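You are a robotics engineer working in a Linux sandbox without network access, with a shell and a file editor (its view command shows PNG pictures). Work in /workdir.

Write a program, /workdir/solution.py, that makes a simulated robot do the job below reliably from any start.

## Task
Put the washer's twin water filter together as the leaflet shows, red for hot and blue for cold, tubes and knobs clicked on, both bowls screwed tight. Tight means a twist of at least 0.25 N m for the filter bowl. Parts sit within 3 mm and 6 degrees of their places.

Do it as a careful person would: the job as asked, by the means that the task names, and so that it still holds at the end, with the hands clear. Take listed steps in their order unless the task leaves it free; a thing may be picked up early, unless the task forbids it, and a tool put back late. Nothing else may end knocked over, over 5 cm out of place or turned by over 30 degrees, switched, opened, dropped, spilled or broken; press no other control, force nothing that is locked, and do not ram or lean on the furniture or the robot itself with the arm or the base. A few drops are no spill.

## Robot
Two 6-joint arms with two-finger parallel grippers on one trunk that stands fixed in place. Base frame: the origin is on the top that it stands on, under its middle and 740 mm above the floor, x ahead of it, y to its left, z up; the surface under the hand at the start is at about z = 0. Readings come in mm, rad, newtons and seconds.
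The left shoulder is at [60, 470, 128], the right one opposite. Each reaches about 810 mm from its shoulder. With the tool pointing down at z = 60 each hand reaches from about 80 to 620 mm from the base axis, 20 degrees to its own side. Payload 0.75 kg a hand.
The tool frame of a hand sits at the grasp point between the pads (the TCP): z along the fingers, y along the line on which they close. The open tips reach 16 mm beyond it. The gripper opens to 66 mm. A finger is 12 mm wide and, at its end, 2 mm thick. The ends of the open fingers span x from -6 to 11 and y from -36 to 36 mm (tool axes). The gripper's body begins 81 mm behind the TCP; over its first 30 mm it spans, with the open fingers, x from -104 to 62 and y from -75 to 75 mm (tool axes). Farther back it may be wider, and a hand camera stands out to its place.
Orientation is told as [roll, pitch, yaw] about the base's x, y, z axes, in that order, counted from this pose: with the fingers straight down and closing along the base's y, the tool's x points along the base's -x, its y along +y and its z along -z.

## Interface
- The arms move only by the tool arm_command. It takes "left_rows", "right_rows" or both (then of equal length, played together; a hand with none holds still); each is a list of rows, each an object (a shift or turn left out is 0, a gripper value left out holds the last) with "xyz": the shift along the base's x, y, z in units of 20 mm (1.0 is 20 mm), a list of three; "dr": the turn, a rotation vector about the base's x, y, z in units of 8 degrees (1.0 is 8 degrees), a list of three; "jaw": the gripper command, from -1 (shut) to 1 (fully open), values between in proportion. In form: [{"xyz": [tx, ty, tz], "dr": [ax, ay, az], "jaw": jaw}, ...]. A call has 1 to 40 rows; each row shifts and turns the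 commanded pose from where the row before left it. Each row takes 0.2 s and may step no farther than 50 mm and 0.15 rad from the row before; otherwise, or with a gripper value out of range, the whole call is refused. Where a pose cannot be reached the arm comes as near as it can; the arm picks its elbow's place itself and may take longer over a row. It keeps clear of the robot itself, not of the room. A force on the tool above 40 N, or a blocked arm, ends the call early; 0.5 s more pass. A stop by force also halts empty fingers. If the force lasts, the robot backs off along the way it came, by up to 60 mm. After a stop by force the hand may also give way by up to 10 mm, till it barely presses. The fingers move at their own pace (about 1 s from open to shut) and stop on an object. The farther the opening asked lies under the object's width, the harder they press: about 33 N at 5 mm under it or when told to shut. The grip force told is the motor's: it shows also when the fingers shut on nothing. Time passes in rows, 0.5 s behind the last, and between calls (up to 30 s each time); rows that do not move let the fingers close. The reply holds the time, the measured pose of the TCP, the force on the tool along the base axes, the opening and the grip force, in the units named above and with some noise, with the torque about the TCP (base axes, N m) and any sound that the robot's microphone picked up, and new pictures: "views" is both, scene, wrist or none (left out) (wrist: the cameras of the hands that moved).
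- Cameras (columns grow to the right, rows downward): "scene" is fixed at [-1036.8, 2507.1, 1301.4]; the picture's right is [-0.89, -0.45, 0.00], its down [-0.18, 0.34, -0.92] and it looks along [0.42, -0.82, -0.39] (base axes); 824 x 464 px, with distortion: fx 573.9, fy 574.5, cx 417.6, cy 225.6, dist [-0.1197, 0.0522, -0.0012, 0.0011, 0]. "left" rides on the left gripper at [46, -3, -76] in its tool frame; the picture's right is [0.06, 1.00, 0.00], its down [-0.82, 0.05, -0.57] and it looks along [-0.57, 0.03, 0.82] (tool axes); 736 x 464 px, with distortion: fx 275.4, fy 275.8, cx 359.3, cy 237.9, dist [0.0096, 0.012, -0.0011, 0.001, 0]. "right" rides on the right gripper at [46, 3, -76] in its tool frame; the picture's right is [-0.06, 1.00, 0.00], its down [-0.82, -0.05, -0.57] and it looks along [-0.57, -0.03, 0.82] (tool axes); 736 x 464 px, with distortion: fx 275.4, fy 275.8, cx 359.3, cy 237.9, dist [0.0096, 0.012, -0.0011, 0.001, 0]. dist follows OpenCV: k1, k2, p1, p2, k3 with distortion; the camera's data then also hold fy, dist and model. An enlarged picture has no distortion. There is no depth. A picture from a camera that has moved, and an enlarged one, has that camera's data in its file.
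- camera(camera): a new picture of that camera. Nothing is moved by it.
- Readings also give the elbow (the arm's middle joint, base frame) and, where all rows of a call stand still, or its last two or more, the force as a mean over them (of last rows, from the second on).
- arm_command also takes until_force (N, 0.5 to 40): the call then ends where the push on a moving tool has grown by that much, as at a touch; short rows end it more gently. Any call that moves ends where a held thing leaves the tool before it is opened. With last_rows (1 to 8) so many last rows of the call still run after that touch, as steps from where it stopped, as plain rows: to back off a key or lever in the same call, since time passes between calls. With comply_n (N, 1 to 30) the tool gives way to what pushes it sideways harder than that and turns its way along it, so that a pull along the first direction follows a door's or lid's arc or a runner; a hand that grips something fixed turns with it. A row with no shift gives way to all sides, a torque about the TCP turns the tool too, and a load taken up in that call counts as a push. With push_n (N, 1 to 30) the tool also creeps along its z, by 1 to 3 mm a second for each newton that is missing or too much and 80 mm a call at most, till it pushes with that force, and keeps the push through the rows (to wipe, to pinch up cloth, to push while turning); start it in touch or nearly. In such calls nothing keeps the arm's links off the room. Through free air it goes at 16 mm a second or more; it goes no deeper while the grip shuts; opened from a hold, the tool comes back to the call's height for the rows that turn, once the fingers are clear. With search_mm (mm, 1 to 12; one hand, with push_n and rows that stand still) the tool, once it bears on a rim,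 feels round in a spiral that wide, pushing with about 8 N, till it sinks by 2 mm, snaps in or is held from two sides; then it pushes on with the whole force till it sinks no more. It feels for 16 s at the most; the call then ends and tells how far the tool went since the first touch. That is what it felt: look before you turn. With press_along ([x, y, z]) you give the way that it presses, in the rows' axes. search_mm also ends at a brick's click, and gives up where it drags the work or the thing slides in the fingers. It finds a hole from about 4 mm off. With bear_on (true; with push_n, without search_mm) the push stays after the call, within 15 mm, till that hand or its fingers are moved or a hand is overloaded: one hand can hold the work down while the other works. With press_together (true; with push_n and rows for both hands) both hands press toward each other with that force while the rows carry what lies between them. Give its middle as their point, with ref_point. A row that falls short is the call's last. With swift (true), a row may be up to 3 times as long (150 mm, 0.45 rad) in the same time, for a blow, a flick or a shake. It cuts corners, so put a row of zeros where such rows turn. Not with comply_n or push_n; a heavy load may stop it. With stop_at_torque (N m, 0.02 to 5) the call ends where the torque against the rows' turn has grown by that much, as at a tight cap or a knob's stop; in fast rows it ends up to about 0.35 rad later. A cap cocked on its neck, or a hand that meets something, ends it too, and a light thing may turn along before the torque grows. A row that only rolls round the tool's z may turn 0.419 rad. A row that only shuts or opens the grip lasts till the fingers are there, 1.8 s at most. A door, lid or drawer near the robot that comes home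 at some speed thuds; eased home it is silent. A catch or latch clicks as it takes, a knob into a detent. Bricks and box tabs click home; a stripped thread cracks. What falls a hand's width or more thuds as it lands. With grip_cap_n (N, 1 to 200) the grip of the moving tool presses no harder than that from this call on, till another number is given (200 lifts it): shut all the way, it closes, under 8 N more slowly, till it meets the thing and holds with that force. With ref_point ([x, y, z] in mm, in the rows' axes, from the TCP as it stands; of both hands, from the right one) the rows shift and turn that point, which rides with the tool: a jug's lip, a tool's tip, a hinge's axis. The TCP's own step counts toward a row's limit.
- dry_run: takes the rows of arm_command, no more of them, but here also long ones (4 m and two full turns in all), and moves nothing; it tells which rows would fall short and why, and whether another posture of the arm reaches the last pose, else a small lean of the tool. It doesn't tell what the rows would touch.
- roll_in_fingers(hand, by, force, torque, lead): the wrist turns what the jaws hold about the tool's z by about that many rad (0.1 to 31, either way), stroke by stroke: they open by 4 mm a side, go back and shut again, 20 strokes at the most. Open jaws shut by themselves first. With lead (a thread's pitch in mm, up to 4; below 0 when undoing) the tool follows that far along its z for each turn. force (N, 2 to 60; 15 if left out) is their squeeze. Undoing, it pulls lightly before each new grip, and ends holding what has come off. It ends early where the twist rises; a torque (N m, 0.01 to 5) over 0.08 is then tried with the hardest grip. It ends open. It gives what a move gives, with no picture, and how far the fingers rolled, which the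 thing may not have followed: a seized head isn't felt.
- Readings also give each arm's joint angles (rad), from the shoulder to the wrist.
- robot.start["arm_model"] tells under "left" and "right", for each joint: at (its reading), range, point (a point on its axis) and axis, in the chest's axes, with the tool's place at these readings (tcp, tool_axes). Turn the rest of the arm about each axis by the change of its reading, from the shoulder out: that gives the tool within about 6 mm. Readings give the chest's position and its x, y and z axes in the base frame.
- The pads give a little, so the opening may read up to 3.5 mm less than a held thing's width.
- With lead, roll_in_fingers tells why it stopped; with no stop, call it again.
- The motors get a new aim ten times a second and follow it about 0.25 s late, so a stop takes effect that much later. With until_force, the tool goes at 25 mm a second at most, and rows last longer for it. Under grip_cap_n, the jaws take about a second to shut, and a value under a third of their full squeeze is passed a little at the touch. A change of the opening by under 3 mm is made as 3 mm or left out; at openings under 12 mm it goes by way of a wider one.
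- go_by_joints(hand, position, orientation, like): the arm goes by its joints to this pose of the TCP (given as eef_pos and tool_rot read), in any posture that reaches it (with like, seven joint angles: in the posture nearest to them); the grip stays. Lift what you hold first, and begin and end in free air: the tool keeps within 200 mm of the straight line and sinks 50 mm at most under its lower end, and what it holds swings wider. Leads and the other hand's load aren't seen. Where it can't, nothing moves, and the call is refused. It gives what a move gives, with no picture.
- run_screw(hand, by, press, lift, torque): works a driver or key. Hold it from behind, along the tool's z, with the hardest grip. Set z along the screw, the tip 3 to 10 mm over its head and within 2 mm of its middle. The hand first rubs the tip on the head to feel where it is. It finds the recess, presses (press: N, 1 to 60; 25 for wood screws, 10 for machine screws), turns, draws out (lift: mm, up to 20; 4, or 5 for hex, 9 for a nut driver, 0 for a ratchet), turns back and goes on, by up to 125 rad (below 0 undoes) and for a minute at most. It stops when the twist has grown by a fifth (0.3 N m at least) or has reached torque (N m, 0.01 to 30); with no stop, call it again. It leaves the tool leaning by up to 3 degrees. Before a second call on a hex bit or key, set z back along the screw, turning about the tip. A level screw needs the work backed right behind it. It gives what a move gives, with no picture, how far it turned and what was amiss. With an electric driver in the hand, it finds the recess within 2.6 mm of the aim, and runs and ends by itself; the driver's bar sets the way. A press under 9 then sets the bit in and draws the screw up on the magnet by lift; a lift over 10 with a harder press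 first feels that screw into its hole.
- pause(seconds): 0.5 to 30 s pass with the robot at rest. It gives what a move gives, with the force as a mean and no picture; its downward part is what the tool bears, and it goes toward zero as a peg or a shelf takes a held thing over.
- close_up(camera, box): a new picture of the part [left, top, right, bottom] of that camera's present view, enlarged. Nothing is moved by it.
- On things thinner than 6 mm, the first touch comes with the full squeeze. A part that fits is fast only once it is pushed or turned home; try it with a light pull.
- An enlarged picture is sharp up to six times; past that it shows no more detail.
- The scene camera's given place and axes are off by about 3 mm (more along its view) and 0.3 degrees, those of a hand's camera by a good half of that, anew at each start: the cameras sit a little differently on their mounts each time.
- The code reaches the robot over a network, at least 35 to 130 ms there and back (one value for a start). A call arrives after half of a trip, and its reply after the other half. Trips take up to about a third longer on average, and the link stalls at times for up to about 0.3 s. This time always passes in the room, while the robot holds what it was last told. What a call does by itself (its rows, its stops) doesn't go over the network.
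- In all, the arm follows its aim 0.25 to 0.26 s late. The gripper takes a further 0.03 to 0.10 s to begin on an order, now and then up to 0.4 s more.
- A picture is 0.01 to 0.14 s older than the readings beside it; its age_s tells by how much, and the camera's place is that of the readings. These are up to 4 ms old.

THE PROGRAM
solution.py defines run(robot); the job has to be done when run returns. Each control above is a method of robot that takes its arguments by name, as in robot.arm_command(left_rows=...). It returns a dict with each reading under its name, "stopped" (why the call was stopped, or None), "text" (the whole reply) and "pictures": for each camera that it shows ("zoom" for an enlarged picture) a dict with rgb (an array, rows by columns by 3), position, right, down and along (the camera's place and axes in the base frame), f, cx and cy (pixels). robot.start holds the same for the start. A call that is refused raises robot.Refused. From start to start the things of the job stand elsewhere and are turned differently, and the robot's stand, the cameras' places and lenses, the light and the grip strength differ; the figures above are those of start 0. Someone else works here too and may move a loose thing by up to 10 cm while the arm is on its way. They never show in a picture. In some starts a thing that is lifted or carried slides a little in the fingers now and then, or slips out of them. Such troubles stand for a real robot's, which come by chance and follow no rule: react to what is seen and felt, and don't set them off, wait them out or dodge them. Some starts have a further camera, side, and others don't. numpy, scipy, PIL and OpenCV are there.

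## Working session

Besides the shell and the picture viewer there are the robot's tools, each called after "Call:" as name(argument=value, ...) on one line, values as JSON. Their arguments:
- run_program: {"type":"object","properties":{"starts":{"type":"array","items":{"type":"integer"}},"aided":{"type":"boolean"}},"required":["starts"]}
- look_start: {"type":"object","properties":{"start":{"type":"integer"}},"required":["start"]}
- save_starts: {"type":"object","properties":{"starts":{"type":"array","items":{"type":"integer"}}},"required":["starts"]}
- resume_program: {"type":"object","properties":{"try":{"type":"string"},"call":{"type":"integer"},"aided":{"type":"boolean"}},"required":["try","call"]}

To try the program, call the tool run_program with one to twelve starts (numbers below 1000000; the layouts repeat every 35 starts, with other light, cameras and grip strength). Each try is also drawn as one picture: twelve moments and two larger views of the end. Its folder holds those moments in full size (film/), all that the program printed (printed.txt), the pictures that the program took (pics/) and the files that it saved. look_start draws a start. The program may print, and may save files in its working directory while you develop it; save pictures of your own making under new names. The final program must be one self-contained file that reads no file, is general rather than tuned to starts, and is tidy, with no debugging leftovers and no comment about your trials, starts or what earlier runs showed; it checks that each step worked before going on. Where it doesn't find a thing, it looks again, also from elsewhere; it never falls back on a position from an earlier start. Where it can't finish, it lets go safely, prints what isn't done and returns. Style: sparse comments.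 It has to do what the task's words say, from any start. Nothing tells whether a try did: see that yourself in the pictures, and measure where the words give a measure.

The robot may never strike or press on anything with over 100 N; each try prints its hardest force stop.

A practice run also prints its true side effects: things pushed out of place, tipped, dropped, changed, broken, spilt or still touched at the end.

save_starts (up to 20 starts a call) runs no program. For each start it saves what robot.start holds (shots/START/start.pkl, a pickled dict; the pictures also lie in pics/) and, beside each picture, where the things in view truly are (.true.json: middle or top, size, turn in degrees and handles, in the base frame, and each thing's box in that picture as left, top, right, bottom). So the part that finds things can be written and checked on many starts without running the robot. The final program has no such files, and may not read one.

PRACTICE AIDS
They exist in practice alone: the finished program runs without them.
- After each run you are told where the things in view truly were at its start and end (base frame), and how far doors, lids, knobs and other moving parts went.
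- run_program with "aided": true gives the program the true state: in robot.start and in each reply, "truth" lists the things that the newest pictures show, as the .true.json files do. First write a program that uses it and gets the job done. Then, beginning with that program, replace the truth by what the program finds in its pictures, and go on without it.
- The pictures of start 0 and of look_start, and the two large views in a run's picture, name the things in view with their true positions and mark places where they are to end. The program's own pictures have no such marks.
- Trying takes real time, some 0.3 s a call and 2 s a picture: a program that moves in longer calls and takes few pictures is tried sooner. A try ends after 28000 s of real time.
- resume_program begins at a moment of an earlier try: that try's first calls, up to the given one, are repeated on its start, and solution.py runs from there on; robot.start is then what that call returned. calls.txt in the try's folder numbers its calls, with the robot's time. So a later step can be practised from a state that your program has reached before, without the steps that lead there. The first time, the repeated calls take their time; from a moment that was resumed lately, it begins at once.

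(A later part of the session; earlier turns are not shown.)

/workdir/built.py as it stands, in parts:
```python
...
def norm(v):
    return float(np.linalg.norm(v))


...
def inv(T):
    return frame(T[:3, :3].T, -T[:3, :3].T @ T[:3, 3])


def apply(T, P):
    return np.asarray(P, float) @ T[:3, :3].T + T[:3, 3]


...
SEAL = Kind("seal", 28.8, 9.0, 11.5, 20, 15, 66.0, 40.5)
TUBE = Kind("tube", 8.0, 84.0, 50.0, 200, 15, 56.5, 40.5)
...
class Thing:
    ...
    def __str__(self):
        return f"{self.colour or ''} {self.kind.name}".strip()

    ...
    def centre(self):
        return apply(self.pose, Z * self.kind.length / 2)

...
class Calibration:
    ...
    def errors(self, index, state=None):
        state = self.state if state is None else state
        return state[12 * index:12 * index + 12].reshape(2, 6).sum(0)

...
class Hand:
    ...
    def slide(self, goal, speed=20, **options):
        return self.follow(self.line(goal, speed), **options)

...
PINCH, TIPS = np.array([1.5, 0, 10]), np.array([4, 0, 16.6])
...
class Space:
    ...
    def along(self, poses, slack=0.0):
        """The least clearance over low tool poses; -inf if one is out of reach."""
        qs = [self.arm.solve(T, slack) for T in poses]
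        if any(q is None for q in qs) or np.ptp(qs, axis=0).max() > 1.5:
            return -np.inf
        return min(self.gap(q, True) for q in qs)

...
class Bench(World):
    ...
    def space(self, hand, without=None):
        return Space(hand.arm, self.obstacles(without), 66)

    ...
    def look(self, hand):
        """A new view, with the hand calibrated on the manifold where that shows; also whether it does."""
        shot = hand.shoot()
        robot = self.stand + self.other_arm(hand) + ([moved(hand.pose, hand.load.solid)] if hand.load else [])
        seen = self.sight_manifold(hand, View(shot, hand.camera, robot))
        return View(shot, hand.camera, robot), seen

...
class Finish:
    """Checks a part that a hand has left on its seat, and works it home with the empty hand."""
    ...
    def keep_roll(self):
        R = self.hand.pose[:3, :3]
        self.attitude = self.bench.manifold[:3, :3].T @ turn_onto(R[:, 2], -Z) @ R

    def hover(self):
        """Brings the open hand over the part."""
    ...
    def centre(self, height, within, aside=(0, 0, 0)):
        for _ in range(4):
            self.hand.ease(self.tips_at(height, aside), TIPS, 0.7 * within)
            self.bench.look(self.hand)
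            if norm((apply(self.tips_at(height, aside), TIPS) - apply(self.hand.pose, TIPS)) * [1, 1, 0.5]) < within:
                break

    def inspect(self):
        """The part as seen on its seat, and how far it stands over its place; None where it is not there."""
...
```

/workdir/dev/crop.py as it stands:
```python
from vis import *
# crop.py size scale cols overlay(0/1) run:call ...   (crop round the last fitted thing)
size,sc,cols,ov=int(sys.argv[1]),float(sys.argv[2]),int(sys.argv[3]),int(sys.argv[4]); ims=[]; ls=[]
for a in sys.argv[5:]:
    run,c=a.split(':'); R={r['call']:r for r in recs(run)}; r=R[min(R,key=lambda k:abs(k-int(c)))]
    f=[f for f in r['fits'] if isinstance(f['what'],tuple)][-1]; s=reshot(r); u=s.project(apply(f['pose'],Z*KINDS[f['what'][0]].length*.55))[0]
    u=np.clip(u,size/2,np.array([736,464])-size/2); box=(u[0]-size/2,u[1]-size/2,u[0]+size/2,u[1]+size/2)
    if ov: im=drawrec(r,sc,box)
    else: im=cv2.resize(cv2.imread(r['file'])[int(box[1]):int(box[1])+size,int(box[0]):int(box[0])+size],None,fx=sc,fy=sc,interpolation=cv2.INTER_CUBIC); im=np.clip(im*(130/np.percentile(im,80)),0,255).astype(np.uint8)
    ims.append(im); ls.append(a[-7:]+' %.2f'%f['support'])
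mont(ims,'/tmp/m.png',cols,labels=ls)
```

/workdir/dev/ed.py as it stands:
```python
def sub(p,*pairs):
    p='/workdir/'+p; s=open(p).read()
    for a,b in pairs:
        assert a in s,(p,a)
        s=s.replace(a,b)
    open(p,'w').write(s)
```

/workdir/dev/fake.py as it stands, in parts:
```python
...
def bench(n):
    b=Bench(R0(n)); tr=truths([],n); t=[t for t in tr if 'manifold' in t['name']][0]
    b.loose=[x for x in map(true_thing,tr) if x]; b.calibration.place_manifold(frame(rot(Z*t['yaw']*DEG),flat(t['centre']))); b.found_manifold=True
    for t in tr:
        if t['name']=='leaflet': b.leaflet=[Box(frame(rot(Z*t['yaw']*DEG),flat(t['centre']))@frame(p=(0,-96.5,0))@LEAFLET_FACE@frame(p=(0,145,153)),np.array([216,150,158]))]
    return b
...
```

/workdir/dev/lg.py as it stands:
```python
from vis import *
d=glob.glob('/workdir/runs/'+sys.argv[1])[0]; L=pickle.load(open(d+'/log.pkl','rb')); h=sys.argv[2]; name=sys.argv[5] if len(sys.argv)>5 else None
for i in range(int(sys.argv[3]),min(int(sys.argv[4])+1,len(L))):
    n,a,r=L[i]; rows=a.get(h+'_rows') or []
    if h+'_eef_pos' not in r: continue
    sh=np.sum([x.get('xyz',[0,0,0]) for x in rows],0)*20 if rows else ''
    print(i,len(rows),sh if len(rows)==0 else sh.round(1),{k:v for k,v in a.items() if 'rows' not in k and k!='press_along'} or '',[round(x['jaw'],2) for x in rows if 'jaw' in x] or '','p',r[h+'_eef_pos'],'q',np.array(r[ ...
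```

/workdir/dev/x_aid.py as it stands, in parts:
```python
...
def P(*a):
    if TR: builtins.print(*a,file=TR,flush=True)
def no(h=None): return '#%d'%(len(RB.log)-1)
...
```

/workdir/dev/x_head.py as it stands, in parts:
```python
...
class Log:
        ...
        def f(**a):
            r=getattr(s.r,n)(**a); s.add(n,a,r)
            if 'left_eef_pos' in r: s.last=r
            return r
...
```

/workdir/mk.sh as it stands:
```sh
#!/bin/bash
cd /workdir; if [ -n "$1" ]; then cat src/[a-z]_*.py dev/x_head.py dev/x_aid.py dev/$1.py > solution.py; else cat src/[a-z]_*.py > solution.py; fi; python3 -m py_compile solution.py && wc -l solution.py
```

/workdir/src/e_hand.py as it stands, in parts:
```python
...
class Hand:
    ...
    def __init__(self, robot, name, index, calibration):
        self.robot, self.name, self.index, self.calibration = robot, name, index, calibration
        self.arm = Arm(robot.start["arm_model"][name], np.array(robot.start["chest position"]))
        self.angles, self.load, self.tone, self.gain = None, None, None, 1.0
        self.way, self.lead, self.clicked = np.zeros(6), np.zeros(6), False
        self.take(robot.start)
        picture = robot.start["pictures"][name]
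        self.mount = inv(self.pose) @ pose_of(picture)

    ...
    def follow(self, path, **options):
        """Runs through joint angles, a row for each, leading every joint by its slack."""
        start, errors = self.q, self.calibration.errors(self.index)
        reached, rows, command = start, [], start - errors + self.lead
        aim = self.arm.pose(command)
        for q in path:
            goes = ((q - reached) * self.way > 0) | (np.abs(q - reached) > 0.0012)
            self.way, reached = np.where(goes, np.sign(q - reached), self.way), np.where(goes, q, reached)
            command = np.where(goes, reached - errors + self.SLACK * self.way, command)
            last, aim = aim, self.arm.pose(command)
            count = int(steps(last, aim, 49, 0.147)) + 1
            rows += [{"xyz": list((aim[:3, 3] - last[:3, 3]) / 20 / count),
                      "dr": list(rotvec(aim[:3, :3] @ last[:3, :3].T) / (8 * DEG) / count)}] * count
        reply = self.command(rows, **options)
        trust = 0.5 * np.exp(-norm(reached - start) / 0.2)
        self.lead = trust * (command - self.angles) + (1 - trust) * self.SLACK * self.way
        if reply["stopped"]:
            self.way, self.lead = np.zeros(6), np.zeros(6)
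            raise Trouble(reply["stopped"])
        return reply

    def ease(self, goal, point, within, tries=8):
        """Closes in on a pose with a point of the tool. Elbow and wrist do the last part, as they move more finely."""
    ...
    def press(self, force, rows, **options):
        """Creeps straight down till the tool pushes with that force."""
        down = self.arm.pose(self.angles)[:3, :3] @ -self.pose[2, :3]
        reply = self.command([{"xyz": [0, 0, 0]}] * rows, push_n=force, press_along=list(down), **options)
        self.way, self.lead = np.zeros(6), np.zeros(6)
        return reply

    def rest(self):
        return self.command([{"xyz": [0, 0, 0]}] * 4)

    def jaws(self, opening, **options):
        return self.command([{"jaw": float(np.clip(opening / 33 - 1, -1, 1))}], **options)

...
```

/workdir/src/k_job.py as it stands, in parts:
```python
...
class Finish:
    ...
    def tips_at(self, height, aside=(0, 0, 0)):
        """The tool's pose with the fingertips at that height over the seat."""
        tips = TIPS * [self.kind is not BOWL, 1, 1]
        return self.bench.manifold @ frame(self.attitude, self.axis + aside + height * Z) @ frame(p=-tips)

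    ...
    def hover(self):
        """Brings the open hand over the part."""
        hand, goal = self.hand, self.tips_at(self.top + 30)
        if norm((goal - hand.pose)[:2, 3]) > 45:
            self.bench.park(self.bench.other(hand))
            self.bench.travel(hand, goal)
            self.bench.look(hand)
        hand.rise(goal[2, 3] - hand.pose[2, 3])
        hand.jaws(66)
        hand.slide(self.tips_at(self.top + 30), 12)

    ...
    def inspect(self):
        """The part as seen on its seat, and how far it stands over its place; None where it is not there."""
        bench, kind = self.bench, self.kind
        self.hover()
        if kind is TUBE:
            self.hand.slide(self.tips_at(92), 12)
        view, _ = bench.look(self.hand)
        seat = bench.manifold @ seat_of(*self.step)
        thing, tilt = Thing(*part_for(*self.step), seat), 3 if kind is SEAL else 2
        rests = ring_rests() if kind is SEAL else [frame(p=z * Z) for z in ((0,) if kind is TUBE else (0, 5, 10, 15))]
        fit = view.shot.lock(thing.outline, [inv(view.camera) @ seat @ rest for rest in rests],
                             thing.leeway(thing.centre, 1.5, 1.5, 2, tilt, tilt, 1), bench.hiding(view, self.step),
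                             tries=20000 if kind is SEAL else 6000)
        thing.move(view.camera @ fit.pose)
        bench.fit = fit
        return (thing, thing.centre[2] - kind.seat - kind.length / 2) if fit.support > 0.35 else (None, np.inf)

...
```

View /tmp/m.png

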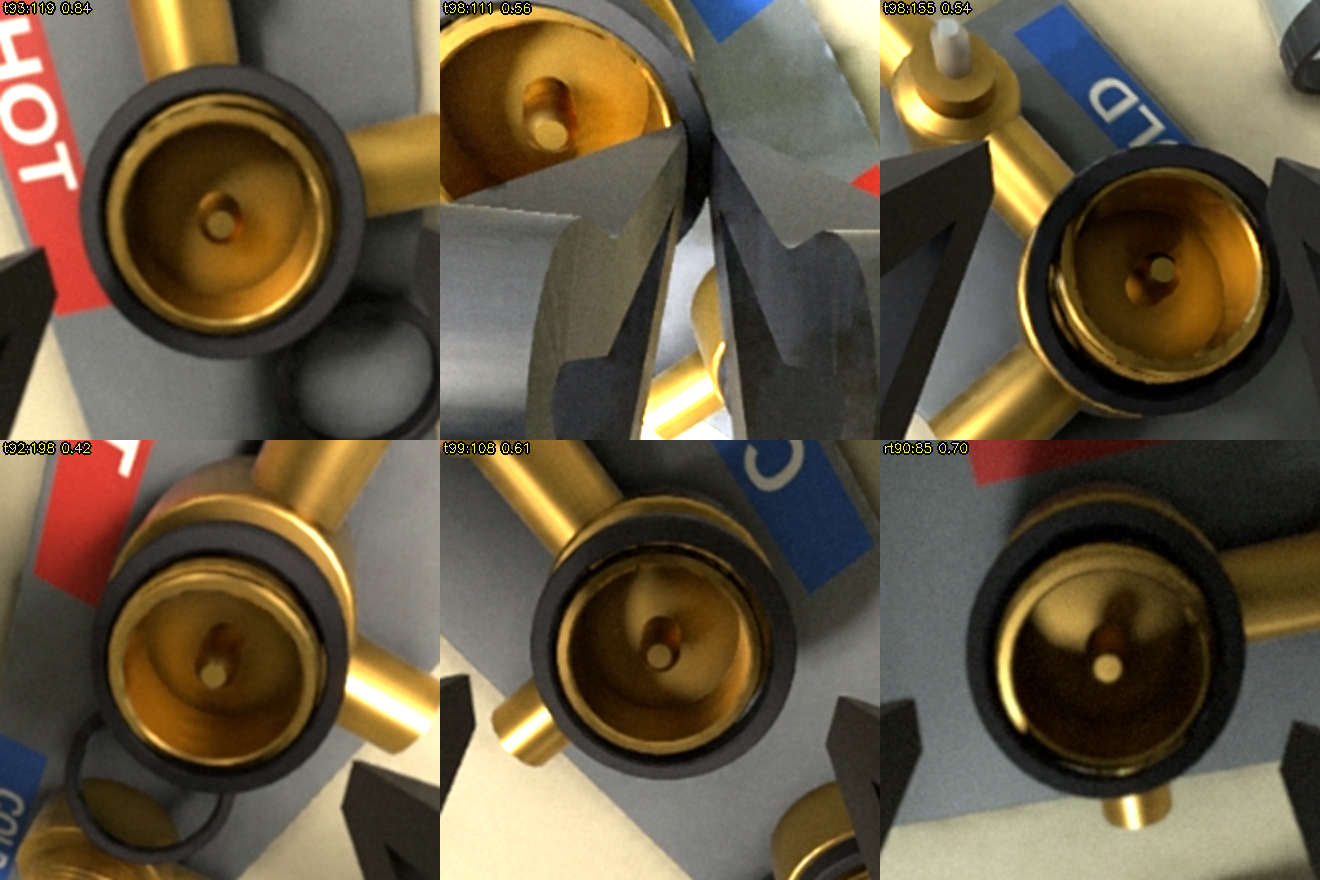

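```bash
cd /workdir && python3 - <<'E'
import sys; sys.path.insert(0,'dev')
from ed import sub
sub('src/k_job.py',("""        if kind is TUBE:
            self.hand.slide(self.tips_at(92), 12)
        view, _""","""        aslant = [self.tips_at(self.top + 30, far * self.attitude[:, 0]) for far in (50, 35, 20)]
        for T in [self.tips_at(92)] if kind is TUBE else [T for T in aslant if bench.space(self.hand).along([T]) > 8][:1]:
            self.hand.slide(T, 12)
        view, _"""),("[:2, 3]) > 45:","[:2, 3]) > 70:"))
E
./mk.sh seals; cd dev; timeout 500 python3 fake.py 29 23 30 6 9 19 22 13
```

```text
1992 solution.py
29 s:R0(7) s:? t:[0.88]R0(-5) t:L0(-6) c:R15(10) c:L0(-6) b:L45>(96)[0.58]L0(12) b:L60>(65)L0(-5) k:? k:R0>(52)L0(-4) 8s
23 s:[0.82]R15(37) s:? t:L0(-7) t:R0(-7) c:[0.85]L0(-3) c:L15>(73)R15(9) b:L60>(94)[0.78]L0(-6) b:R45>(78)[0.60]R0(7) k:L0(-4) k:R0(-6) 9s
30 s:L0(7) s:R0(8) t:L0(-6) t:R0(-5) c:[0.72]R15(29) c:L0(-7) b:L90_(123)L60>(64)[0.73]L0(-2) b:R60>(134)[0.60]R0(9) k:L0(-4) k:R0(-5) 10s
6 s:R0(7) s:L0(7) t:R0(-6) t:L0(-6) c:R0(-6) c:[0.75]L0(8) b:R45>(58)R0(-6) b:L45>(82)[0.65]L0(4) k:L0>(56)R0(-5) k:R0>(59)L0(-4) 12s
9 s:L0(6) s:[0.85]R0(13) t:L0(-7) t:R15(9) c:L0(-5) c:[0.76]L0(7) b:L45>(58)L0(-7) b:R45>(88)[0.65]L0(4) k:L15(20) k:R0(-6) 9s
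19 s:L0(6) s:R0(6) t:L0(-7) t:R0(-7) c:[0.76]R0(8) c:L0>(61)R0(-7) b:L60>(104)[0.66]R0(4) b:R60>(59)R0(-7) k:L0(-6) k:R0(-6) 11s
22 s:R0>(69)L0(8) s:L0(11) t:R0>(55)L0(-5) t:L0(-4) c:R0>(57)L0(-5) c:L0(1) b:R45>(71)L0(-5) b:R45>(71)L0(-4) k:L0(-5) k:R0>(58)L0(-3) 12s
13 s:R0(8) s:? t:L0(-7) t:R0(-7) c:L15(12) c:[0.61]L15(49) b:L45>(70)L0(-7) b:R60>(87)R0(-7) k:? k:R0(-6) 8s
```

Call:
run_program(starts=[83,90,92,93,98,99], aided=true)

```text
start 83: the program ran to its end; ended at 1031 s after 816 calls; force stops 0; side effects: none; picture: runs/027_start83/film.png
truly, at the start (base frame, mm): filter manifold middle [255.0, -20.0, 31.0], turned -90.0 degrees; red cartridge middle [364.0, -59.0, 34.0], turned 83.0 degrees; bowl seal middle [290.0, -287.0, 5.0], turned 7.0 degrees; blue cartridge middle [248.0, 267.0, 34.0], turned -42.0 degrees; strainer tube middle [364.0, 344.0, 42.0], turned -98.0 degrees; filter bowl middle [23.0, 167.0, 28.0], turned 32.0 degrees; red valve knob middle [133.0, 196.0, 11.0], turned 77.0 degrees; strainer tube middle [215.0, -386.0, 42.0], turned -108.0 degrees; filter bowl middle [376.0, 100.0, 28.0], turned -156.0 degrees; blue valve knob middle [439.0, -303.0, 11.0], turned 149.0 degrees; leaflet middle [545.0, 86.0, 133.0], turned -91.0 degrees; holder block middle [364.0, 344.0, 11.0], turned -98.0 degrees; holder block middle [215.0, -386.0, 11.0], turned -108.0 degrees
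truly, at the end (base frame, mm): filter manifold middle [255.0, -20.0, 31.0], turned -90.0 degrees; bowl seal middle [256.0, 38.0, 49.0], turned 178.0 degrees; red cartridge middle [364.0, -59.0, 34.0], turned 83.0 degrees; bowl seal middle [290.0, -287.0, 5.0], turned 7.0 degrees; blue cartridge middle [248.0, 267.0, 34.0], turned -42.0 degrees; strainer tube middle [364.0, 344.0, 42.0], turned -98.0 degrees; filter bowl middle [23.0, 167.0, 28.0], turned 32.0 degrees; red valve knob middle [133.0, 196.0, 11.0], turned 77.0 degrees; strainer tube middle [215.0, -386.0, 42.0], turned -108.0 degrees; filter bowl middle [376.0, 100.0, 28.0], turned -156.0 degrees; blue valve knob middle [439.0, -303.0, 11.0], turned 149.0 degrees; holder block middle [215.0, -386.0, 11.0], turned -108.0 degrees; holder block middle [364.0, 344.0, 11.0], turned -98.0 degrees
Stopped: the seal is not home. Not done: seal (red), seal (blue)
fitted 1 t1031 s high15 +settle_seal +push_home high12 +settle_seal +push_home high12 +settle_seal +push_home high12 !the seal is not home#135 s high12 +settle_seal +push_home high12 +settle_seal +push_home high11 +settle_seal +push_home high11 !the seal is not home#209 s high10 +settle_seal +push_home high11 +settle_seal +push_home high11 +settle_seal +push_home high10 !the seal is not home#280 s high11 +settle_seal +push_home high10 +settle_seal +push_home high10 +settle_seal +push_home high10 !the seal is not home#349 s high9 +settle_seal +push_home high9 +settle_seal +push_home high8 +settle_seal +push_home high9 !the seal is not home#432 s high9 +settle_seal +push_home high9 +settle_seal +push_home high9 +settle_seal +push_home high9 !the seal is not home#497 s high9 +settle_seal +push_home high8 +settle_seal +push_home high9 +settle_seal +push_home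 high7 !the seal is not home#581 s high5 +settle_seal +push_home high7 +settle_seal +push_home high7 +settle_seal +push_home high7 !the seal is not home#650 s high6 +settle_seal +push_home high4 +settle_seal +push_home high4 +settle_seal +push_home high4 !the seal is not home#724 s high4 +settle_seal +push_home high4 +settle_seal +push_home high3 +settle_seal +push_home high3 !the seal is not home#802

start 90: the program ran to its end; ended at 980 s after 755 calls; force stops 0; side effects: none; picture: runs/027_start90/film.png
truly, at the start (base frame, mm): filter manifold middle [204.0, -10.0, 31.0], turned 63.0 degrees; bowl seal middle [229.0, 215.0, 5.0], turned -94.0 degrees; red cartridge middle [286.0, -222.0, 34.0], turned 4.0 degrees; bowl seal middle [409.0, 63.0, 5.0], turned 109.0 degrees; blue cartridge middle [120.0, 225.0, 34.0], turned -114.0 degrees; strainer tube middle [376.0, 413.0, 42.0], turned -80.0 degrees; filter bowl middle [534.0, 269.0, 28.0], turned -157.0 degrees; red valve knob middle [271.0, 362.0, 11.0], turned -104.0 degrees; strainer tube middle [397.0, -195.0, 42.0], turned -121.0 degrees; filter bowl middle [390.0, 215.0, 28.0], turned 77.0 degrees; blue valve knob middle [412.0, -354.0, 11.0], turned 139.0 degrees; holder block middle [397.0, -195.0, 11.0], turned -121.0 degrees; leaflet middle [630.0, -28.0, 133.0], turned -95.0 degrees; holder block middle [376.0, 413.0, 11.0], turned -80.0 degrees
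truly, at the end (base frame, mm): filter manifold middle [204.0, -10.0, 31.0], turned 63.0 degrees; bowl seal middle [231.0, 42.0, 45.0], turned 157.0 degrees; red cartridge middle [286.0, -222.0, 34.0], turned 4.0 degrees; bowl seal middle [178.0, -63.0, 51.0], turned -56.0 degrees; blue cartridge middle [120.0, 225.0, 34.0], turned -114.0 degrees; strainer tube middle [376.0, 413.0, 42.0], turned -80.0 degrees; filter bowl middle [534.0, 269.0, 28.0], turned -157.0 degrees; red valve knob middle [271.0, 362.0, 11.0], turned -104.0 degrees; strainer tube middle [397.0, -195.0, 42.0], turned -121.0 degrees; filter bowl middle [390.0, 215.0, 28.0], turned 77.0 degrees; blue valve knob middle [412.0, -354.0, 11.0], turned 139.0 degrees; holder block middle [376.0, 413.0, 11.0], turned -80.0 degrees; holder block middle [397.0, -195.0, 11.0], turned -121.0 degrees
fitted 2 t980 s high13 +settle_seal high13 +settle_seal +push_home high8 +settle_seal +push_home high11 !the seal is not home#133 s high10 +settle_seal +push_home high10 +settle_seal +push_home high10 +settle_seal +push_home high7 !the seal is not home#212 s high10 +settle_seal +push_home high10 +settle_seal +push_home high7 +settle_seal +push_home high7 !the seal is not home#291 s high7 +settle_seal +push_home high7 +settle_seal +push_home high7 +settle_seal +push_home high6 !the seal is not home#382 s high7 +settle_seal +push_home high5 +settle_seal +push_home high8 +settle_seal +push_home high7 !the seal is not home#480 s high8 +settle_seal +push_home high8 +settle_seal +push_home high7 +settle_seal +push_home high8 !the seal is not home#571 s high8 +settle_seal +push_home high6 +settle_seal +push_home high6 +settle_seal +push_home high6 !the seal is not home#656 s high7 +settle_seal +push_home high8 +settle_seal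 +push_home s

start 92: the program ran to its end; ended at 229 s after 133 calls; force stops 0; side effects: none; picture: runs/027_start92/film.png
truly, at the start (base frame, mm): filter manifold middle [223.0, 165.0, 31.0], turned 3.0 degrees; red cartridge middle [423.0, -441.0, 34.0], turned -20.0 degrees; bowl seal middle [51.0, -299.0, 5.0], turned 4.0 degrees; blue cartridge middle [515.0, 149.0, 34.0], turned 174.0 degrees; strainer tube middle [348.0, 311.0, 42.0], turned -64.0 degrees; filter bowl middle [404.0, -113.0, 28.0], turned -105.0 degrees; red valve knob middle [464.0, 329.0, 11.0], turned 146.0 degrees; strainer tube middle [482.0, -328.0, 42.0], turned -77.0 degrees; filter bowl middle [299.0, -330.0, 28.0], turned 175.0 degrees; holder block middle [482.0, -328.0, 11.0], turned -77.0 degrees; holder block middle [348.0, 311.0, 11.0], turned -64.0 degrees; leaflet middle [650.0, -109.0, 133.0], turned -86.0 degrees
truly, at the end (base frame, mm): filter manifold middle [223.0, 165.0, 31.0], turned 3.0 degrees; bowl seal middle [282.0, 168.0, 45.0], turned -35.0 degrees; red cartridge middle [423.0, -441.0, 34.0], turned -20.0 degrees; bowl seal middle [165.0, 164.0, 45.0], turned 45.0 degrees; blue cartridge middle [515.0, 149.0, 34.0], turned 174.0 degrees; strainer tube middle [348.0, 311.0, 42.0], turned -64.0 degrees; filter bowl middle [404.0, -113.0, 28.0], turned -105.0 degrees; red valve knob middle [464.0, 329.0, 11.0], turned 146.0 degrees; strainer tube middle [482.0, -328.0, 42.0], turned -77.0 degrees; filter bowl middle [299.0, -330.0, 28.0], turned 175.0 degrees; blue valve knob middle [239.0, -433.0, 11.0], turned -53.0 degrees; holder block middle [348.0, 311.0, 11.0], turned -64.0 degrees; holder block middle [482.0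, -328.0, 11.0], turned -77.0 degrees
fitted 2 t229 s s s

start 93: the program ran to its end; ended at 235 s after 171 calls; force stops 0; side effects: none; picture: runs/027_start93/film.png
truly, at the start (base frame, mm): filter manifold middle [361.0, 5.0, 31.0], turned -84.0 degrees; bowl seal middle [144.0, 207.0, 5.0], turned -6.0 degrees; red cartridge middle [134.0, 27.0, 34.0], turned 180.0 degrees; bowl seal middle [234.0, -324.0, 5.0], turned -175.0 degrees; blue cartridge middle [218.0, 500.0, 34.0], turned 14.0 degrees; strainer tube middle [280.0, 363.0, 42.0], turned -80.0 degrees; filter bowl middle [500.0, 434.0, 28.0], turned -29.0 degrees; red valve knob middle [411.0, 316.0, 11.0], turned -138.0 degrees; strainer tube middle [445.0, -226.0, 42.0], turned -101.0 degrees; filter bowl middle [336.0, -317.0, 28.0], turned -79.0 degrees; blue valve knob middle [165.0, -248.0, 11.0], turned 147.0 degrees; holder block middle [280.0, 363.0, 11.0], turned -80.0 degrees; leaflet middle [576.0, 138.0, 133.0], turned -86.0 degrees; holder block middle [445.0, -226.0, 11.0], turned -101.0 degrees
truly, at the end (base frame, mm): filter manifold middle [361.0, 5.0, 31.0], turned -84.0 degrees; bowl seal middle [346.0, 59.0, 60.0], turned 28.0 degrees; red cartridge middle [134.0, 27.0, 34.0], turned 180.0 degrees; bowl seal middle [368.0, -52.0, 45.0], turned -138.0 degrees; blue cartridge middle [218.0, 500.0, 34.0], turned 14.0 degrees; strainer tube middle [280.0, 363.0, 42.0], turned -80.0 degrees; filter bowl middle [500.0, 434.0, 28.0], turned -29.0 degrees; red valve knob middle [411.0, 316.0, 11.0], turned -138.0 degrees; strainer tube middle [445.0, -226.0, 42.0], turned -101.0 degrees; filter bowl middle [336.0, -317.0, 28.0], turned -79.0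 degrees; blue valve knob middle [165.0, -248.0, 11.0], turned 147.0 degrees; holder block middle [280.0, 363.0, 11.0], turned -80.0 degrees; holder block middle [445.0, -226.0, 11.0], turned -101.0 degrees
fitted 2 t235 s high10 +settle_seal +push_home s high11 +settle_seal +push_home

start 98: the program ran to its end; ended at 200 s after 125 calls; force stops 0; side effects: none; picture: runs/027_start98/film.png
truly, at the start (base frame, mm): filter manifold middle [175.0, 50.0, 31.0], turned 95.0 degrees; bowl seal middle [281.0, 465.0, 5.0], turned -167.0 degrees; red cartridge middle [282.0, -205.0, 34.0], turned -9.0 degrees; bowl seal middle [404.0, 111.0, 5.0], turned 91.0 degrees; blue cartridge middle [311.0, 7.0, 34.0], turned -111.0 degrees; strainer tube middle [439.0, 349.0, 42.0], turned -69.0 degrees; filter bowl middle [152.0, 298.0, 28.0], turned 157.0 degrees; red valve knob middle [424.0, 271.0, 11.0], turned 60.0 degrees; strainer tube middle [377.0, -181.0, 42.0], turned -113.0 degrees; filter bowl middle [307.0, 170.0, 28.0], turned 160.0 degrees; blue valve knob middle [384.0, -7.0, 11.0], turned -108.0 degrees; holder block middle [377.0, -181.0, 11.0], turned -113.0 degrees; leaflet middle [576.0, 27.0, 133.0], turned -94.0 degrees; holder block middle [439.0, 349.0, 11.0], turned -69.0 degrees
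truly, at the end (base frame, mm): filter manifold middle [175.0, 50.0, 31.0], turned 95.0 degrees; bowl seal middle [171.0, 107.0, 45.0], turned 57.0 degrees; red cartridge middle [282.0, -205.0, 34.0], turned -9.0 degrees; bowl seal middle [181.0, -7.0, 45.0], turned -66.0 degrees; blue cartridge middle [311.0, 7.0, 34.0], turned -111.0 degrees; strainer tube middle [439.0, 349.0, 42.0], turned -69.0 degrees; filter bowl middle [152.0, 298.0, 28.0], turned 157.0 degrees; red valve knob middle [424.0, 271.0, 11.0], turned 60.0 degrees; strainer tube middle [377.0, -181.0, 42.0], turned -113.0 degrees; filter bowl middle [307.0, 170.0, 28.0], turned 160.0 degrees; blue valve knob middle [384.0, -7.0, 11.0], turned -108.0 degrees; holder block middle [439.0, 349.0, 11.0], turned -69.0 degrees; holder block middle [377.0, -181.0, 11.0], turned -113.0 degrees
fitted 2 t200 s s

start 99: the program ran to its end; ended at 206 s after 143 calls; force stops 0; side effects: none; picture: runs/027_start99/film.png
truly, at the start (base frame, mm): filter manifold middle [316.0, 65.0, 31.0], turned 72.0 degrees; bowl seal middle [126.0, 314.0, 5.0], turned 40.0 degrees; red cartridge middle [344.0, -243.0, 34.0], turned -92.0 degrees; bowl seal middle [276.0, -447.0, 5.0], turned 164.0 degrees; blue cartridge middle [120.0, 209.0, 34.0], turned 56.0 degrees; strainer tube middle [285.0, 359.0, 42.0], turned -70.0 degrees; filter bowl middle [478.0, 346.0, 28.0], turned -123.0 degrees; red valve knob middle [126.0, 55.0, 11.0], turned 168.0 degrees; strainer tube middle [399.0, -387.0, 42.0], turned -60.0 degrees; filter bowl middle [53.0, -259.0, 28.0], turned 178.0 degrees; blue valve knob middle [234.0, -198.0, 11.0], turned -147.0 degrees; leaflet middle [554.0, 41.0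, 133.0], turned -85.0 degrees; holder block middle [399.0, -387.0, 11.0], turned -60.0 degrees; holder block middle [285.0, 359.0, 11.0], turned -70.0 degrees
truly, at the end (base frame, mm): filter manifold middle [316.0, 65.0, 31.0], turned 72.0 degrees; bowl seal middle [334.0, 119.0, 45.0], turned 16.0 degrees; red cartridge middle [344.0, -243.0, 34.0], turned -92.0 degrees; bowl seal middle [299.0, 11.0, 45.0], turned -86.0 degrees; blue cartridge middle [120.0, 209.0, 34.0], turned 56.0 degrees; strainer tube middle [285.0, 359.0, 42.0], turned -70.0 degrees; filter bowl middle [478.0, 346.0, 28.0], turned -123.0 degrees; red valve knob middle [126.0, 55.0, 11.0], turned 168.0 degrees; strainer tube middle [399.0, -387.0, 42.0], turned -60.0 degrees; filter bowl middle [53.0, -259.0, 28.0], turned 178.0 degrees; blue valve knob middle [234.0, -198.0, 11.0], turned -147.0 degrees; holder block middle [285.0, 359.0, 11.0], turned -70.0 degrees; holder block middle [399.0, -387.0, 11.0], turned -60.0 degrees
fitted 2 t206 s s
```

```bash
cd /workdir && for s in 83 90 93; do echo; grep -v "sight\|update" runs/027_start$s/trace.txt | head -$([ $s = 93 ] && echo 24 || echo 26) | cut -c1-125; done; cd dev; python3 lg.py 027_start83 left 68 92 seal| cut -c1-220
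```

```text
== seal red #37 t64
PICK #37 seal left [91. 58.  4.] tilt 0 grip 0
 load #50 0.99/100 [  3.51 -25.97  17.21] [ 0.01 -0.   -1.  ] w 3.3
  foot #52 [  0.64  -2.15 145.9 ] l 0.84 m 0.86/249 chi 2 [-55.3  -0.1 150.3] R[-55.   0. 149.]/10
  foot #54 [-1.08  1.4  76.15] l 0.87 m 0.84/170 chi 2 [-58.9  -1.9  80.5] R[-59.  -2.  79.]/11
  steer #55 70 [ 0.5 -0.2 70.4] F [-2.7  6.  -0.3]
  foot #56 [ 0.37 -0.14 70.36] l 0.74 m 0.84/169 chi 1 [-55.4  -3.4  74.8] R[-55.  -3.  74.]/11
  steer #59 62 [ 0.7  0.4 62.4] F [-2.2  5.9 -0.8]
  steer #63 62 [-0.7 -0.3 61.7] F [-2.2  4.2 -1.7]
  steer #65 58 [ 0.  -0.3 58.5] F [ 0.7 -2.4  2.9]
  steer #68 53.5 [ 1.1  0.3 53.2] F [ 1.6 -3.8  6.1]
  letgo #70 R[-58.   1.  60.]/6
  after R[-58.   1.  59.]/6
 inspect #76 seal 0.67/144 high 15.5 R[-58.   1.  59.]/6
 settle_seal #76
 push_home #77
  press 3 z76.1 #95 t150 F [2.4, -4.1, 4.1] Tz -0.05 w 49.9 0.1 
 inspect #100 seal 0.73/131 high 12.0 R[-58.   1.  56.]/1
 settle_seal #100
 push_home #101
  press 3 z76.5 #114 t171 F [0.3, -0.8, 5.2] Tz 0.04 w 49.9 0.0 
 inspect #119 seal 0.75/129 high 11.6 R[-57.   1.  55.]/0
 settle_seal #119
 push_home #120
  press 3 z76.2 #130 t190 F [0.8, -1.3, 4.4] Tz -0.01 w 49.9 0.1 
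 inspect #135 seal 0.77/125 high 11.5 R[-57.   1.  55.]/0

== seal red #37 t64
PICK #37 seal left [411.  63.   5.] tilt 0 grip 0
 load #48 1.00/101 [  3.17 -26.21  17.02] [-0.    0.01 -1.  ] w 4.4
  foot #50 [ -0.28  -0.35 167.19] l 0.90 m 0.81/412 chi 1 [-57.6  -0.3 171.6] R[-58.1  -0.4 170. ]/12
  foot #52 [ 0.32  2.17 60.73] l 0.69 m 0.82/198 chi 3 [-55.4   0.8  65.2] R[-55.5   0.9  64. ]/6
  steer #55 70 [ 0.8  0.1 70.3] F [  3.1 -10.6  -0.5]
  foot #56 [ 0.16  0.03 67.67] l 0.76 m 0.76/190 chi 2 [-53.4  -1.   72. ] R[-53.7  -0.4  72. ]/13
  steer #58 62 [ 0.2 -0.4 62.1] F [  2.3 -10.6   0.1]
  steer #64 62 [ 1.9  0.1 62.1] F [ 2.3 -6.5  1.7]
  steer #66 58 [ 1.3  0.9 58. ] F [-0.2  5.3 -3.9]
  steer #69 53.5 [ 0.5  0.6 53.1] F [ 1.1  2.1 -2.8]
  letgo #71 R[-57.2   0.   56. ]/16
  after R[-57.2   0.   56. ]/16
 inspect #76 seal 0.37/141 high 13.3 R[-68.9   5.3  59. ]/37
 settle_seal #76
 inspect #92 seal 0.57/139 high 12.7 R[-59.   -0.9  57. ]/13
 settle_seal #92
  roll #93 0.48 q6 2.17 Tz -0.01 F [-2.1  8.2 -1.9] z 119.3  
 push_home #93
  press 3 z76.4 #110 t164 F [1.7, -1.6, 4.7] Tz 0.06 w 50.7 1.5 
 inspect #115 seal 0.65/102 high 8.1 R[-59.   -0.9  54. ]/4
 settle_seal #115
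 push_home #116
  press 3 z77.1 #128 t185 F [0.0, -4.2, 6.1] Tz 0.01 w 50.2 0.4 
 inspect #133 seal 0.58/126 high 10.5 R[-58.6  -1.8  53. ]/2
!! check #133 the seal is not home

== seal red #37 t65
PICK #37 seal left [144. 208.   5.] tilt 0 grip 0
 load #48 1.00/95 [ 4.04 25.94 15.98] [ 0.  0. -1.] w 3.7
  foot #50 [  1.29  -1.56 141.14] l 0.81 m 0.87/220 chi 2 [-56.8   1.9 145.5] R[-56.1   1.9 145. ]/11
  foot #52 [-3.54  0.56 74.07] l 0.82 m 0.90/197 chi 1 [-59.5  -2.7  78.5] R[-58.6  -2.9  77. ]/11
  steer #58 70 [ 0.2  0.6 69.9] F [ 0.2 -0.9  1.4]
  foot #59 [-0.31  0.49 69.35] l 0.74 m 0.87/194 chi 3 [-61.3   3.2  73.8] R[-61.    3.4  72. ]/11
  steer #60 62 [-0.7  0.1 62.4] F [-0.1  0.2  1.2]
  steer #66 62 [-0.4  2.2 59.4] F [ 4.4 -0.3  0.4]
  steer #68 58 [ 0.4  0.5 57.6] F [ 2.6 -0.1  2.9]
  steer #69 53.5 [ 0.   0.3 52.4] F [ 4.5 -0.3  6.5]
  letgo #71 R[-57.3  -0.   57. ]/10
  after R[-57.3  -0.   57. ]/10
 inspect #77 seal 0.59/113 high 10.2 R[-57.6  -3.   58. ]/23
 settle_seal #77
  roll #78 0.92 q6 0.83 Tz 0.01 F [-0.4 -0.7 -2.3] z 120.7  
 push_home #78
  press 3 z69.9 #100 t151 F [4.5, -1.8, 3.8] Tz -0.04 w 49.6 0.1 ['head pan, tilt: [0.302, 0.916]']
 inspect #105 seal 0.41/108 high -0.3 R[-55.3  -9.3  60. ]/34
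== seal blue #107 t159
PICK #107 seal right [ 237. -325.    5.] tilt 0 grip 0
 load #118 1.00/102 [ 3.2  26.26 16.86] [ 0.01  0.   -1.  ] w 4.4
  foot #120 [ -1.1    2.88 135.42] l 0.71 m 0.87/264 chi 6 [ 54.4  -1.4 139.8] R[ 55.1  -1.8 140. ]/11
  foot #122 [ 0.16 -2.98 73.02] l 0.81 m 0.82/182 chi 2 [60.3 -0.9 77.4] R[61.2 -1.4 77. ]/12
68 1 [-0.5 -0.1 -0.4]   p [270.5, 41.4, 79.5] q [ 1.22  0.48  1.4  -0.26  1.28  0.36] F [1.6, -3.8, 6.1] w 3.3  
69 1 [0 0 0] {'views': 'wrist'}  p [270.5, 41.4, 79.4] q [ 1.22  0.48  1.4  -0.26  1.28  0.36] F [0.6, -3.3, 5.1] w 3.1  [([256, 38, 60], 6)]
70 1 [0 0 0] {'grip_cap_n': 200} [-0.58] p [269.8, 41.9, 78.0] q [ 1.22  0.48  1.41 -0.25  1.27  0.36] F [0.1, -0.6, 0.6] w 14.1  
71 1 [0 0 0] {'views': 'wrist'}  p [269.8, 42.0, 77.9] q [ 1.22  0.48  1.41 -0.25  1.27  0.36] F [-0.1, -0.9, 2.3] w 14.1  [([256, 38, 59], 6)]
72 4 [ 1.8 -2.8 56.7]   p [270.6, 40.6, 119.5] q [ 1.22  0.45  1.32 -0.25  1.39  0.33] F [-0.2, -1.5, -3.3] w 14.1  
73 1 [0 0 0]  [1.0] p [269.8, 40.1, 120.8] q [ 1.22  0.45  1.32 -0.24  1.39  0.33] F [1.7, -3.4, -1.3] w 66.0  
74 3 [-13.6 -13.9  -1.1]   p [257.1, 26.2, 121.5] q [ 1.16  0.44  1.3  -0.01  1.36  0.24] F [2.8, -6.5, -0.2] w 66.0  
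75 5 [-36.   44.1  -7.4]   p [224.1, 69.8, 118.7] q [1.18 0.28 1.57 0.01 1.28 0.25] F [3.0, -7.8, 0.0] w 66.0  
76 1 [0 0 0] {'views': 'wrist'}  p [223.9, 70.2, 118.4] q [1.18 0.28 1.57 0.01 1.28 0.25] F [1.9, -6.4, 0.8] w 66.0  [([256, 38, 59], 6), ([290, -287, 5], 0)]
77 1 [0 0 0]   p [223.8, 70.3, 118.4] q [1.18 0.28 1.57 0.01 1.28 0.25] F [2.6, -6.7, -0.3] w 66.0  
78 1 [0 0 0]  [0.52] p [223.5, 70.3, 118.6] q [1.18 0.28 1.57 0.01 1.28 0.25] F [2.3, -4.5, -0.8] w 49.9  
79 12 [ 34.4 -43.8 -35.9]   p [253.9, 26.8, 88.3] q [ 1.16  0.47  1.38 -0.01  1.26  0.24] F [-2.8, 6.5, -1.1] w 49.9  
80 1 [-2.6  1.   2.7]   p [253.0, 28.0, 88.5] q [ 1.16  0.47  1.37 -0.01  1.28  0.24] F [-2.6, 4.5, -1.7] w 49.9  
81 1 [ 0.  -0.5  0.9]   p [253.0, 28.1, 89.5] q [ 1.16  0.47  1.37 -0.01  1.28  0.24] F [-1.9, 5.5, -2.2] w 49.9  
82 1 [ 0.  -0.5  0.6]   p [252.6, 27.3, 90.7] q [ 1.16  0.47  1.37 -0.01  1.28  0.24] F [-2.0, 4.0, -1.1] w 49.9  
83 1 [0 0 0] {'views': 'wrist'}  p [252.2, 27.0, 90.7] q [ 1.16  0.47  1.37 -0.01  1.28  0.24] F [-2.0, 3.7, 0.2] w 49.9  [([256, 38, 59], 6)]
84 1 [2.6 1.1 0. ]   p [254.2, 27.1, 91.2] q [ 1.16  0.47  1.36 -0.01  1.28  0.24] F [-0.7, 0.6, 1.6] w 49.9  
85 1 [-2.5 -0.7 -0. ]   p [253.1, 28.3, 91.4] q [ 1.16  0.47  1.36 -0.01  1.29  0.24] F [-1.8, 5.3, -1.3] w 49.9  
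86 1 [-0.9  1.8 -4.4]   p [252.5, 27.6, 88.2] q [ 1.16  0.47  1.38 -0.01  1.27  0.23] F [1.3, -2.5, 1.9] w 49.9  
87 1 [ 2.7 -1.7  5.4]   p [253.8, 28.0, 91.6] q [ 1.16  0.47  1.36 -0.01  1.29  0.23] F [-2.8, 6.9, -0.7] w 49.9  
88 1 [-2.5  1.2 -4.5]   p [253.9, 27.5, 90.5] q [ 1.16  0.47  1.37 -0.01  1.28  0.24] F [0.4, -1.5, 2.0] w 49.9  
89 1 [0 0 0] {'views': 'wrist'}  p [253.9, 27.6, 90.2] q [ 1.16  0.47  1.37 -0.01  1.28  0.24] F [1.2, -1.7, 1.9] w 49.9  [([256, 38, 59], 6)]
90 1 [-0.3  0.4 -5.7]   p [252.6, 28.0, 83.8] q [ 1.16  0.47  1.39 -0.    1.25  0.24] F [1.1, -3.4, 0.4] w 49.9  
91 1 [ 3.7 -3.3  4.5]   p [255.1, 27.4, 84.6] q [ 1.16  0.47  1.39 -0.02  1.25  0.24] F [-1.4, 4.5, -1.3] w 49.9  
92 1 [-2.9  0.9 -0.1]   p [252.8, 27.5, 85.9] q [ 1.16  0.47  1.38 -0.01  1.26  0.24] F [-2.0, 5.6, -1.0] w 49.9  
```

```bash
cd /workdir && python3 - <<'E'
import sys; sys.path.insert(0,'dev')
from ed import sub
sub('src/e_hand.py',("self.way, self.lead, self.clicked = np.zeros(6), np.zeros(6), False","self.way, self.lead, self.slack, self.clicked = np.zeros(6), np.zeros(6), self.SLACK, False"),
("        start, errors = self.q, self.calibration.errors(self.index)\n","        start, before, errors = self.q, self.way, self.calibration.errors(self.index)\n"),
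("reached - errors + self.SLACK * self.way","reached - errors + self.slack * self.way"),
("""        trust = 0.5 *""","""        overshoot = (self.q - reached) * self.way * (self.way * before < 0) * (norm(reached - start) < 0.06)
        self.slack = np.clip(self.slack - 0.3 * overshoot, 0.3 * self.SLACK, 1.3 * self.SLACK)
        trust = 0.5 *"""),("(1 - trust) * self.SLACK * self.way","(1 - trust) * self.slack * self.way"))
E
cat > dev/e14.py <<'E'
RESUME='/workdir/runs/027_start83/ck'+sorted((int(f[2:-4]) for f in __import__('os').listdir('/workdir/runs/027_start83') if f.startswith('ck')))[1].__str__()+'.pkl'
def go(job):
    b=job.bench; h=b.hands[0]; f=Finish(job,h,None,(SEAL,'red')); f.keep_roll(); b.look(h); f.hover()
    def st(tag):
        b.look(h); r=h.rest(); P(tag,no(),(apply(inv(b.manifold)@h.pose,TIPS)-f.axis).round(1),'F',h.force,'w',h.opening,LASTLOOK[0],'slack',h.slack*1e3)
    h.jaws(51.5); f.centre(70,1.1); st('c')
    for z in (64,60,57,54,51,50):
        h.ease(f.tips_at(z),TIPS,.9,4); st(z)
    h.press(3,6); st('p3'); h.press(8,6); st('p8'); h.jaws(66); st('open'); f.inspect()
    rng=np.random.default_rng(0)
    for k in range(16):
        n=len(RB.log); g=f.tips_at(85+rng.uniform(-3,3),np.r_[rng.uniform(-3,3,2),0]); h.ease(g,TIPS,.7); P(len(RB.log)-n,(apply(g,TIPS)-apply(h.pose,TIPS)).round(1),h.slack*1e3)
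E
./mk.sh e14; ls runs/027_start83/*.pkl
```

```text
2002 solution.py
runs/027_start83/ck148.pkl
runs/027_start83/ck222.pkl
runs/027_start83/ck293.pkl
runs/027_start83/ck362.pkl
runs/027_start83/ck37.pkl
runs/027_start83/ck445.pkl
runs/027_start83/ck510.pkl
runs/027_start83/ck594.pkl
runs/027_start83/ck663.pkl
runs/027_start83/ck737.pkl
runs/027_start83/ck816.pkl
runs/027_start83/log.pkl
runs/027_start83/rec.pkl
```

Call:
resume_program(try="027_start83", call=148, aided=true)

```text
start 83: the program ran to its end; ended at 313 s after 109 calls; force stops 0; side effects: none; picture: runs/028_start83/film.png
truly, at the start (base frame, mm): filter manifold middle [255.0, -20.0, 31.0], turned -90.0 degrees; red cartridge middle [364.0, -59.0, 34.0], turned 83.0 degrees; bowl seal middle [290.0, -287.0, 5.0], turned 7.0 degrees; blue cartridge middle [248.0, 267.0, 34.0], turned -42.0 degrees; strainer tube middle [364.0, 344.0, 42.0], turned -98.0 degrees; filter bowl middle [23.0, 167.0, 28.0], turned 32.0 degrees; red valve knob middle [133.0, 196.0, 11.0], turned 77.0 degrees; strainer tube middle [215.0, -386.0, 42.0], turned -108.0 degrees; filter bowl middle [376.0, 100.0, 28.0], turned -156.0 degrees; blue valve knob middle [439.0, -303.0, 11.0], turned 149.0 degrees; leaflet middle [545.0, 86.0, 133.0], turned -91.0 degrees; holder block middle [364.0, 344.0, 11.0], turned -98.0 degrees; holder block middle [215.0, -386.0, 11.0], turned -108.0 degrees
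truly, at the end (base frame, mm): filter manifold middle [255.0, -20.0, 31.0], turned -90.0 degrees; bowl seal middle [256.0, 38.0, 46.0], turned 179.0 degrees; red cartridge middle [364.0, -59.0, 34.0], turned 83.0 degrees; bowl seal middle [290.0, -287.0, 5.0], turned 7.0 degrees; blue cartridge middle [248.0, 267.0, 34.0], turned -42.0 degrees; strainer tube middle [364.0, 344.0, 42.0], turned -98.0 degrees; filter bowl middle [23.0, 167.0, 28.0], turned 32.0 degrees; red valve knob middle [133.0, 196.0, 11.0], turned 77.0 degrees; strainer tube middle [215.0, -386.0, 42.0], turned -108.0 degrees; filter bowl middle [376.0, 100.0, 28.0], turned -156.0 degrees; blue valve knob middle [439.0, -303.0, 11.0], turned 149.0 degrees; leaflet middle [545.0, 86.0, 133.0], turned -91.0 degrees; holder block middle [215.0, -386.0, 11.0], turned -108.0 degrees; holder block middle [364.0, 344.0, 11.0], turned -98.0 degrees
fitted 1 t313 +search
```

```bash
cd /workdir && cut -c1-170 runs/028*/trace.txt
```

```text
c #9 [-1.3 -0.6 68.1] F [-0.1 -1.7  1.4] w 51.0 R[-57.   1.  55.]/0 slack [ 2.   13.    7.    3.42  4.    2.  ]
64 #13 [ 0.9 -0.7 64.2] F [-1.8  3.  -0.4] w 51.0 R[-57.   1.  55.]/0 slack [ 2.   13.    7.56  2.91  3.95  2.  ]
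60 #16 [-0.8  0.3 60. ] F [ 1.2 -1.6  4.6] w 51.0 R[-57.   1.  55.]/0 slack [ 2.   13.    8.37  2.87  5.2   2.  ]
57 #22 [-0.8  0.2 56.9] F [ 0.7  0.6 10.6] w 51.3 R[-58.   1.  52.]/2 slack [ 2.   13.    8.37  3.65  5.2   2.  ]
54 #27 [ 0.4  0.1 53.1] F [-1.3  5.7  2.4] w 51.3 R[-58.   1.  48.]/2 slack [ 2.   13.    9.1   3.65  5.2   2.  ]
51 #30 [ 0.4 -0.2 51. ] F [ 0.4  0.5 11.3] w 51.7 R[-58.   1.  46.]/3 slack [ 2.   13.    9.1   3.65  4.89  2.  ]
50 #32 [-0.2 -0.5 50.3] F [ 0.7  0.7 10. ] w 51.7 R[-58.   1.  46.]/3 slack [ 2.   13.    9.1   3.65  4.89  2.  ]
  press 3 z66.9 #33 t248 F [2.8, -1.1, 3.8] Tz -0.04 w 51.5 1.4 
p3 #35 [ 0.7 -0.2 50.9] F [ 2.5 -2.   4.1] w 51.3 R[-58.   1.  46.]/3 slack [ 2.   13.    9.1   3.65  4.89  2.  ]
  press 8 z67.5 #36 t252 F [1.0, 1.3, 9.8] Tz -0.04 w 51.3 1.6 
p8 #38 [-0.2 -0.6 50. ] F [ 0.2  0.9 10.1] w 51.3 R[-58.   1.  46.]/3 slack [ 2.   13.    9.1   3.65  4.89  2.  ]
open #41 [ 1.  -2.6 47. ] F [0.9 0.1 1.5] w 66.0 R[-58.   1.  46.]/4 slack [ 2.   13.    9.1   3.65  4.89  2.  ]
 inspect #46 seal 0.68/110 high 1.5 R[-58.   1.  46.]/4
6 [ 0.5  0.1 -0.6] [ 2.   13.    8.38  3.64  4.25  2.  ]
8 [-0.2  0.5 -0.4] [ 2.   13.    4.63  1.8   1.2   2.  ]
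4 [-0.4  0.1 -0.5] [ 2.   13.    4.63  1.8   3.38  2.  ]
1 [-0.  -0.2  0.2] [ 2.   13.    4.63  1.8   3.43  2.  ]
1 [ 0.4 -0.1  0.1] [ 2.   13.    4.63  2.27  3.43  2.  ]
8 [ 0.4  0.1 -0.1] [ 2.   13.    5.44  2.26  4.48  2.  ]
2 [-0.3  0.1  0.5] [ 2.   13.    4.93  2.58  3.55  2.  ]
1 [-0.5 -0.2 -0.1] [ 2.   13.    4.93  3.19  3.55  2.  ]
6 [ 0.4  0.5 -0.1] [ 2.   13.    4.05  1.37  1.48  2.  ]
3 [-0.4 -0.2  0.1] [ 2.   13.    5.6   1.37  3.08  2.  ]
2 [0.3 0.1 0.1] [ 2.   13.    6.87  1.37  3.59  2.  ]
4 [-0.3 -0.3  0.3] [ 2.   13.    6.87  3.17  3.59  2.  ]
4 [ 0.5 -0.2  0.5] [ 2.   13.    4.76  2.88  3.83  2.  ]
5 [ 0.1 -0.5  0.2] [ 2.   13.    7.49  3.95  4.41  2.  ]
6 [ 0.2 -0.4  0.7] [ 2.   13.    5.7   3.07  2.51  2.  ]
2 [-0.2 -0.5  0.5] [ 2.   13.    8.29  3.57  4.73  2.  ]
```

```bash
cd /workdir && grep -h " inspect" runs/027_start9[02389]/trace.txt | awk '{print $4,$6,$NF,$(NF-1)}' | tr '\n' ';' | cut -c1-2500; cd dev; python3 crop.py 200 2 4 0 027_start93:105 027_start90:76 027_start90:115 027_start90:133 027_start92:76 027_start92:133 027_start98:75 027_start83:100
```

```text
0.37/141 13.3 ]/37 59.;0.57/139 12.7 ]/13 57.;0.65/102 8.1 ]/4 54.;0.58/126 10.5 ]/2 53.;0.54/127 10.4 ]/2 53.;0.62/128 10.2 ]/1 53.;0.58/132 9.8 ]/1 53.;0.61/108 6.9 ]/1 53.;0.62/120 9.8 ]/1 53.;0.67/114 10.0 ]/1 53.;0.50/124 7.3 ]/1 53.;0.51/118 6.7 ]/1 53.;0.55/126 7.3 ]/1 53.;0.50/127 7.1 ]/1 53.;0.49/119 6.6 ]/1 53.;0.53/110 6.1 ]/1 52.;0.57/125 7.3 ]/1 52.;0.50/115 4.7 ]/2 52.;0.66/119 8.3 ]/2 52.;0.66/115 7.5 ]/0 52.;0.66/115 7.7 ]/0 52.;0.62/115 7.6 ]/1 52.;0.65/114 6.9 ]/1 51.;0.52/142 7.9 ]/0 51.;0.51/141 7.7 ]/0 51.;0.58/116 5.6 ]/0 51.;0.57/117 6.1 ]/0 51.;0.57/117 5.9 ]/0 51.;0.68/95 6.7 ]/0 51.;0.58/142 7.7 ]/0 51.;0.44/106 2.4 ]/0 51.;0.70/91 -0.8 ]/0 45.;0.58/93 -0.0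 45.]/0 2.;0.50/91 -0.2 ]/0 45.;0.59/113 10.2 ]/23 58.;0.41/108 -0.3 ]/34 60.;0.51/131 10.6 ]/10 55.;0.68/104 -0.1 ]/0 45.;0.59/109 0.2 ]/0 45.;0.57/108 -0.2 ]/0 45.;0.68/82 0.5 ]/0 45.;0.72/98 -0.1 ]/0 45.;Traceback (most recent call last):
  File "/workdir/dev/crop.py", line 6, in <module>
    f=[f for f in r['fits'] if isinstance(f['what'],tuple)][-1]; s=reshot(r); u=s.project(apply(f['pose'],Z*KINDS[f['what'][0]].length*.55))[0]
      ~~~~~~~~~~~~~~~~~~~~~~~~~~~~~~~~~~~~~~~~~~~~~~~~~~~~~^^^^
IndexError: list index out of range
```

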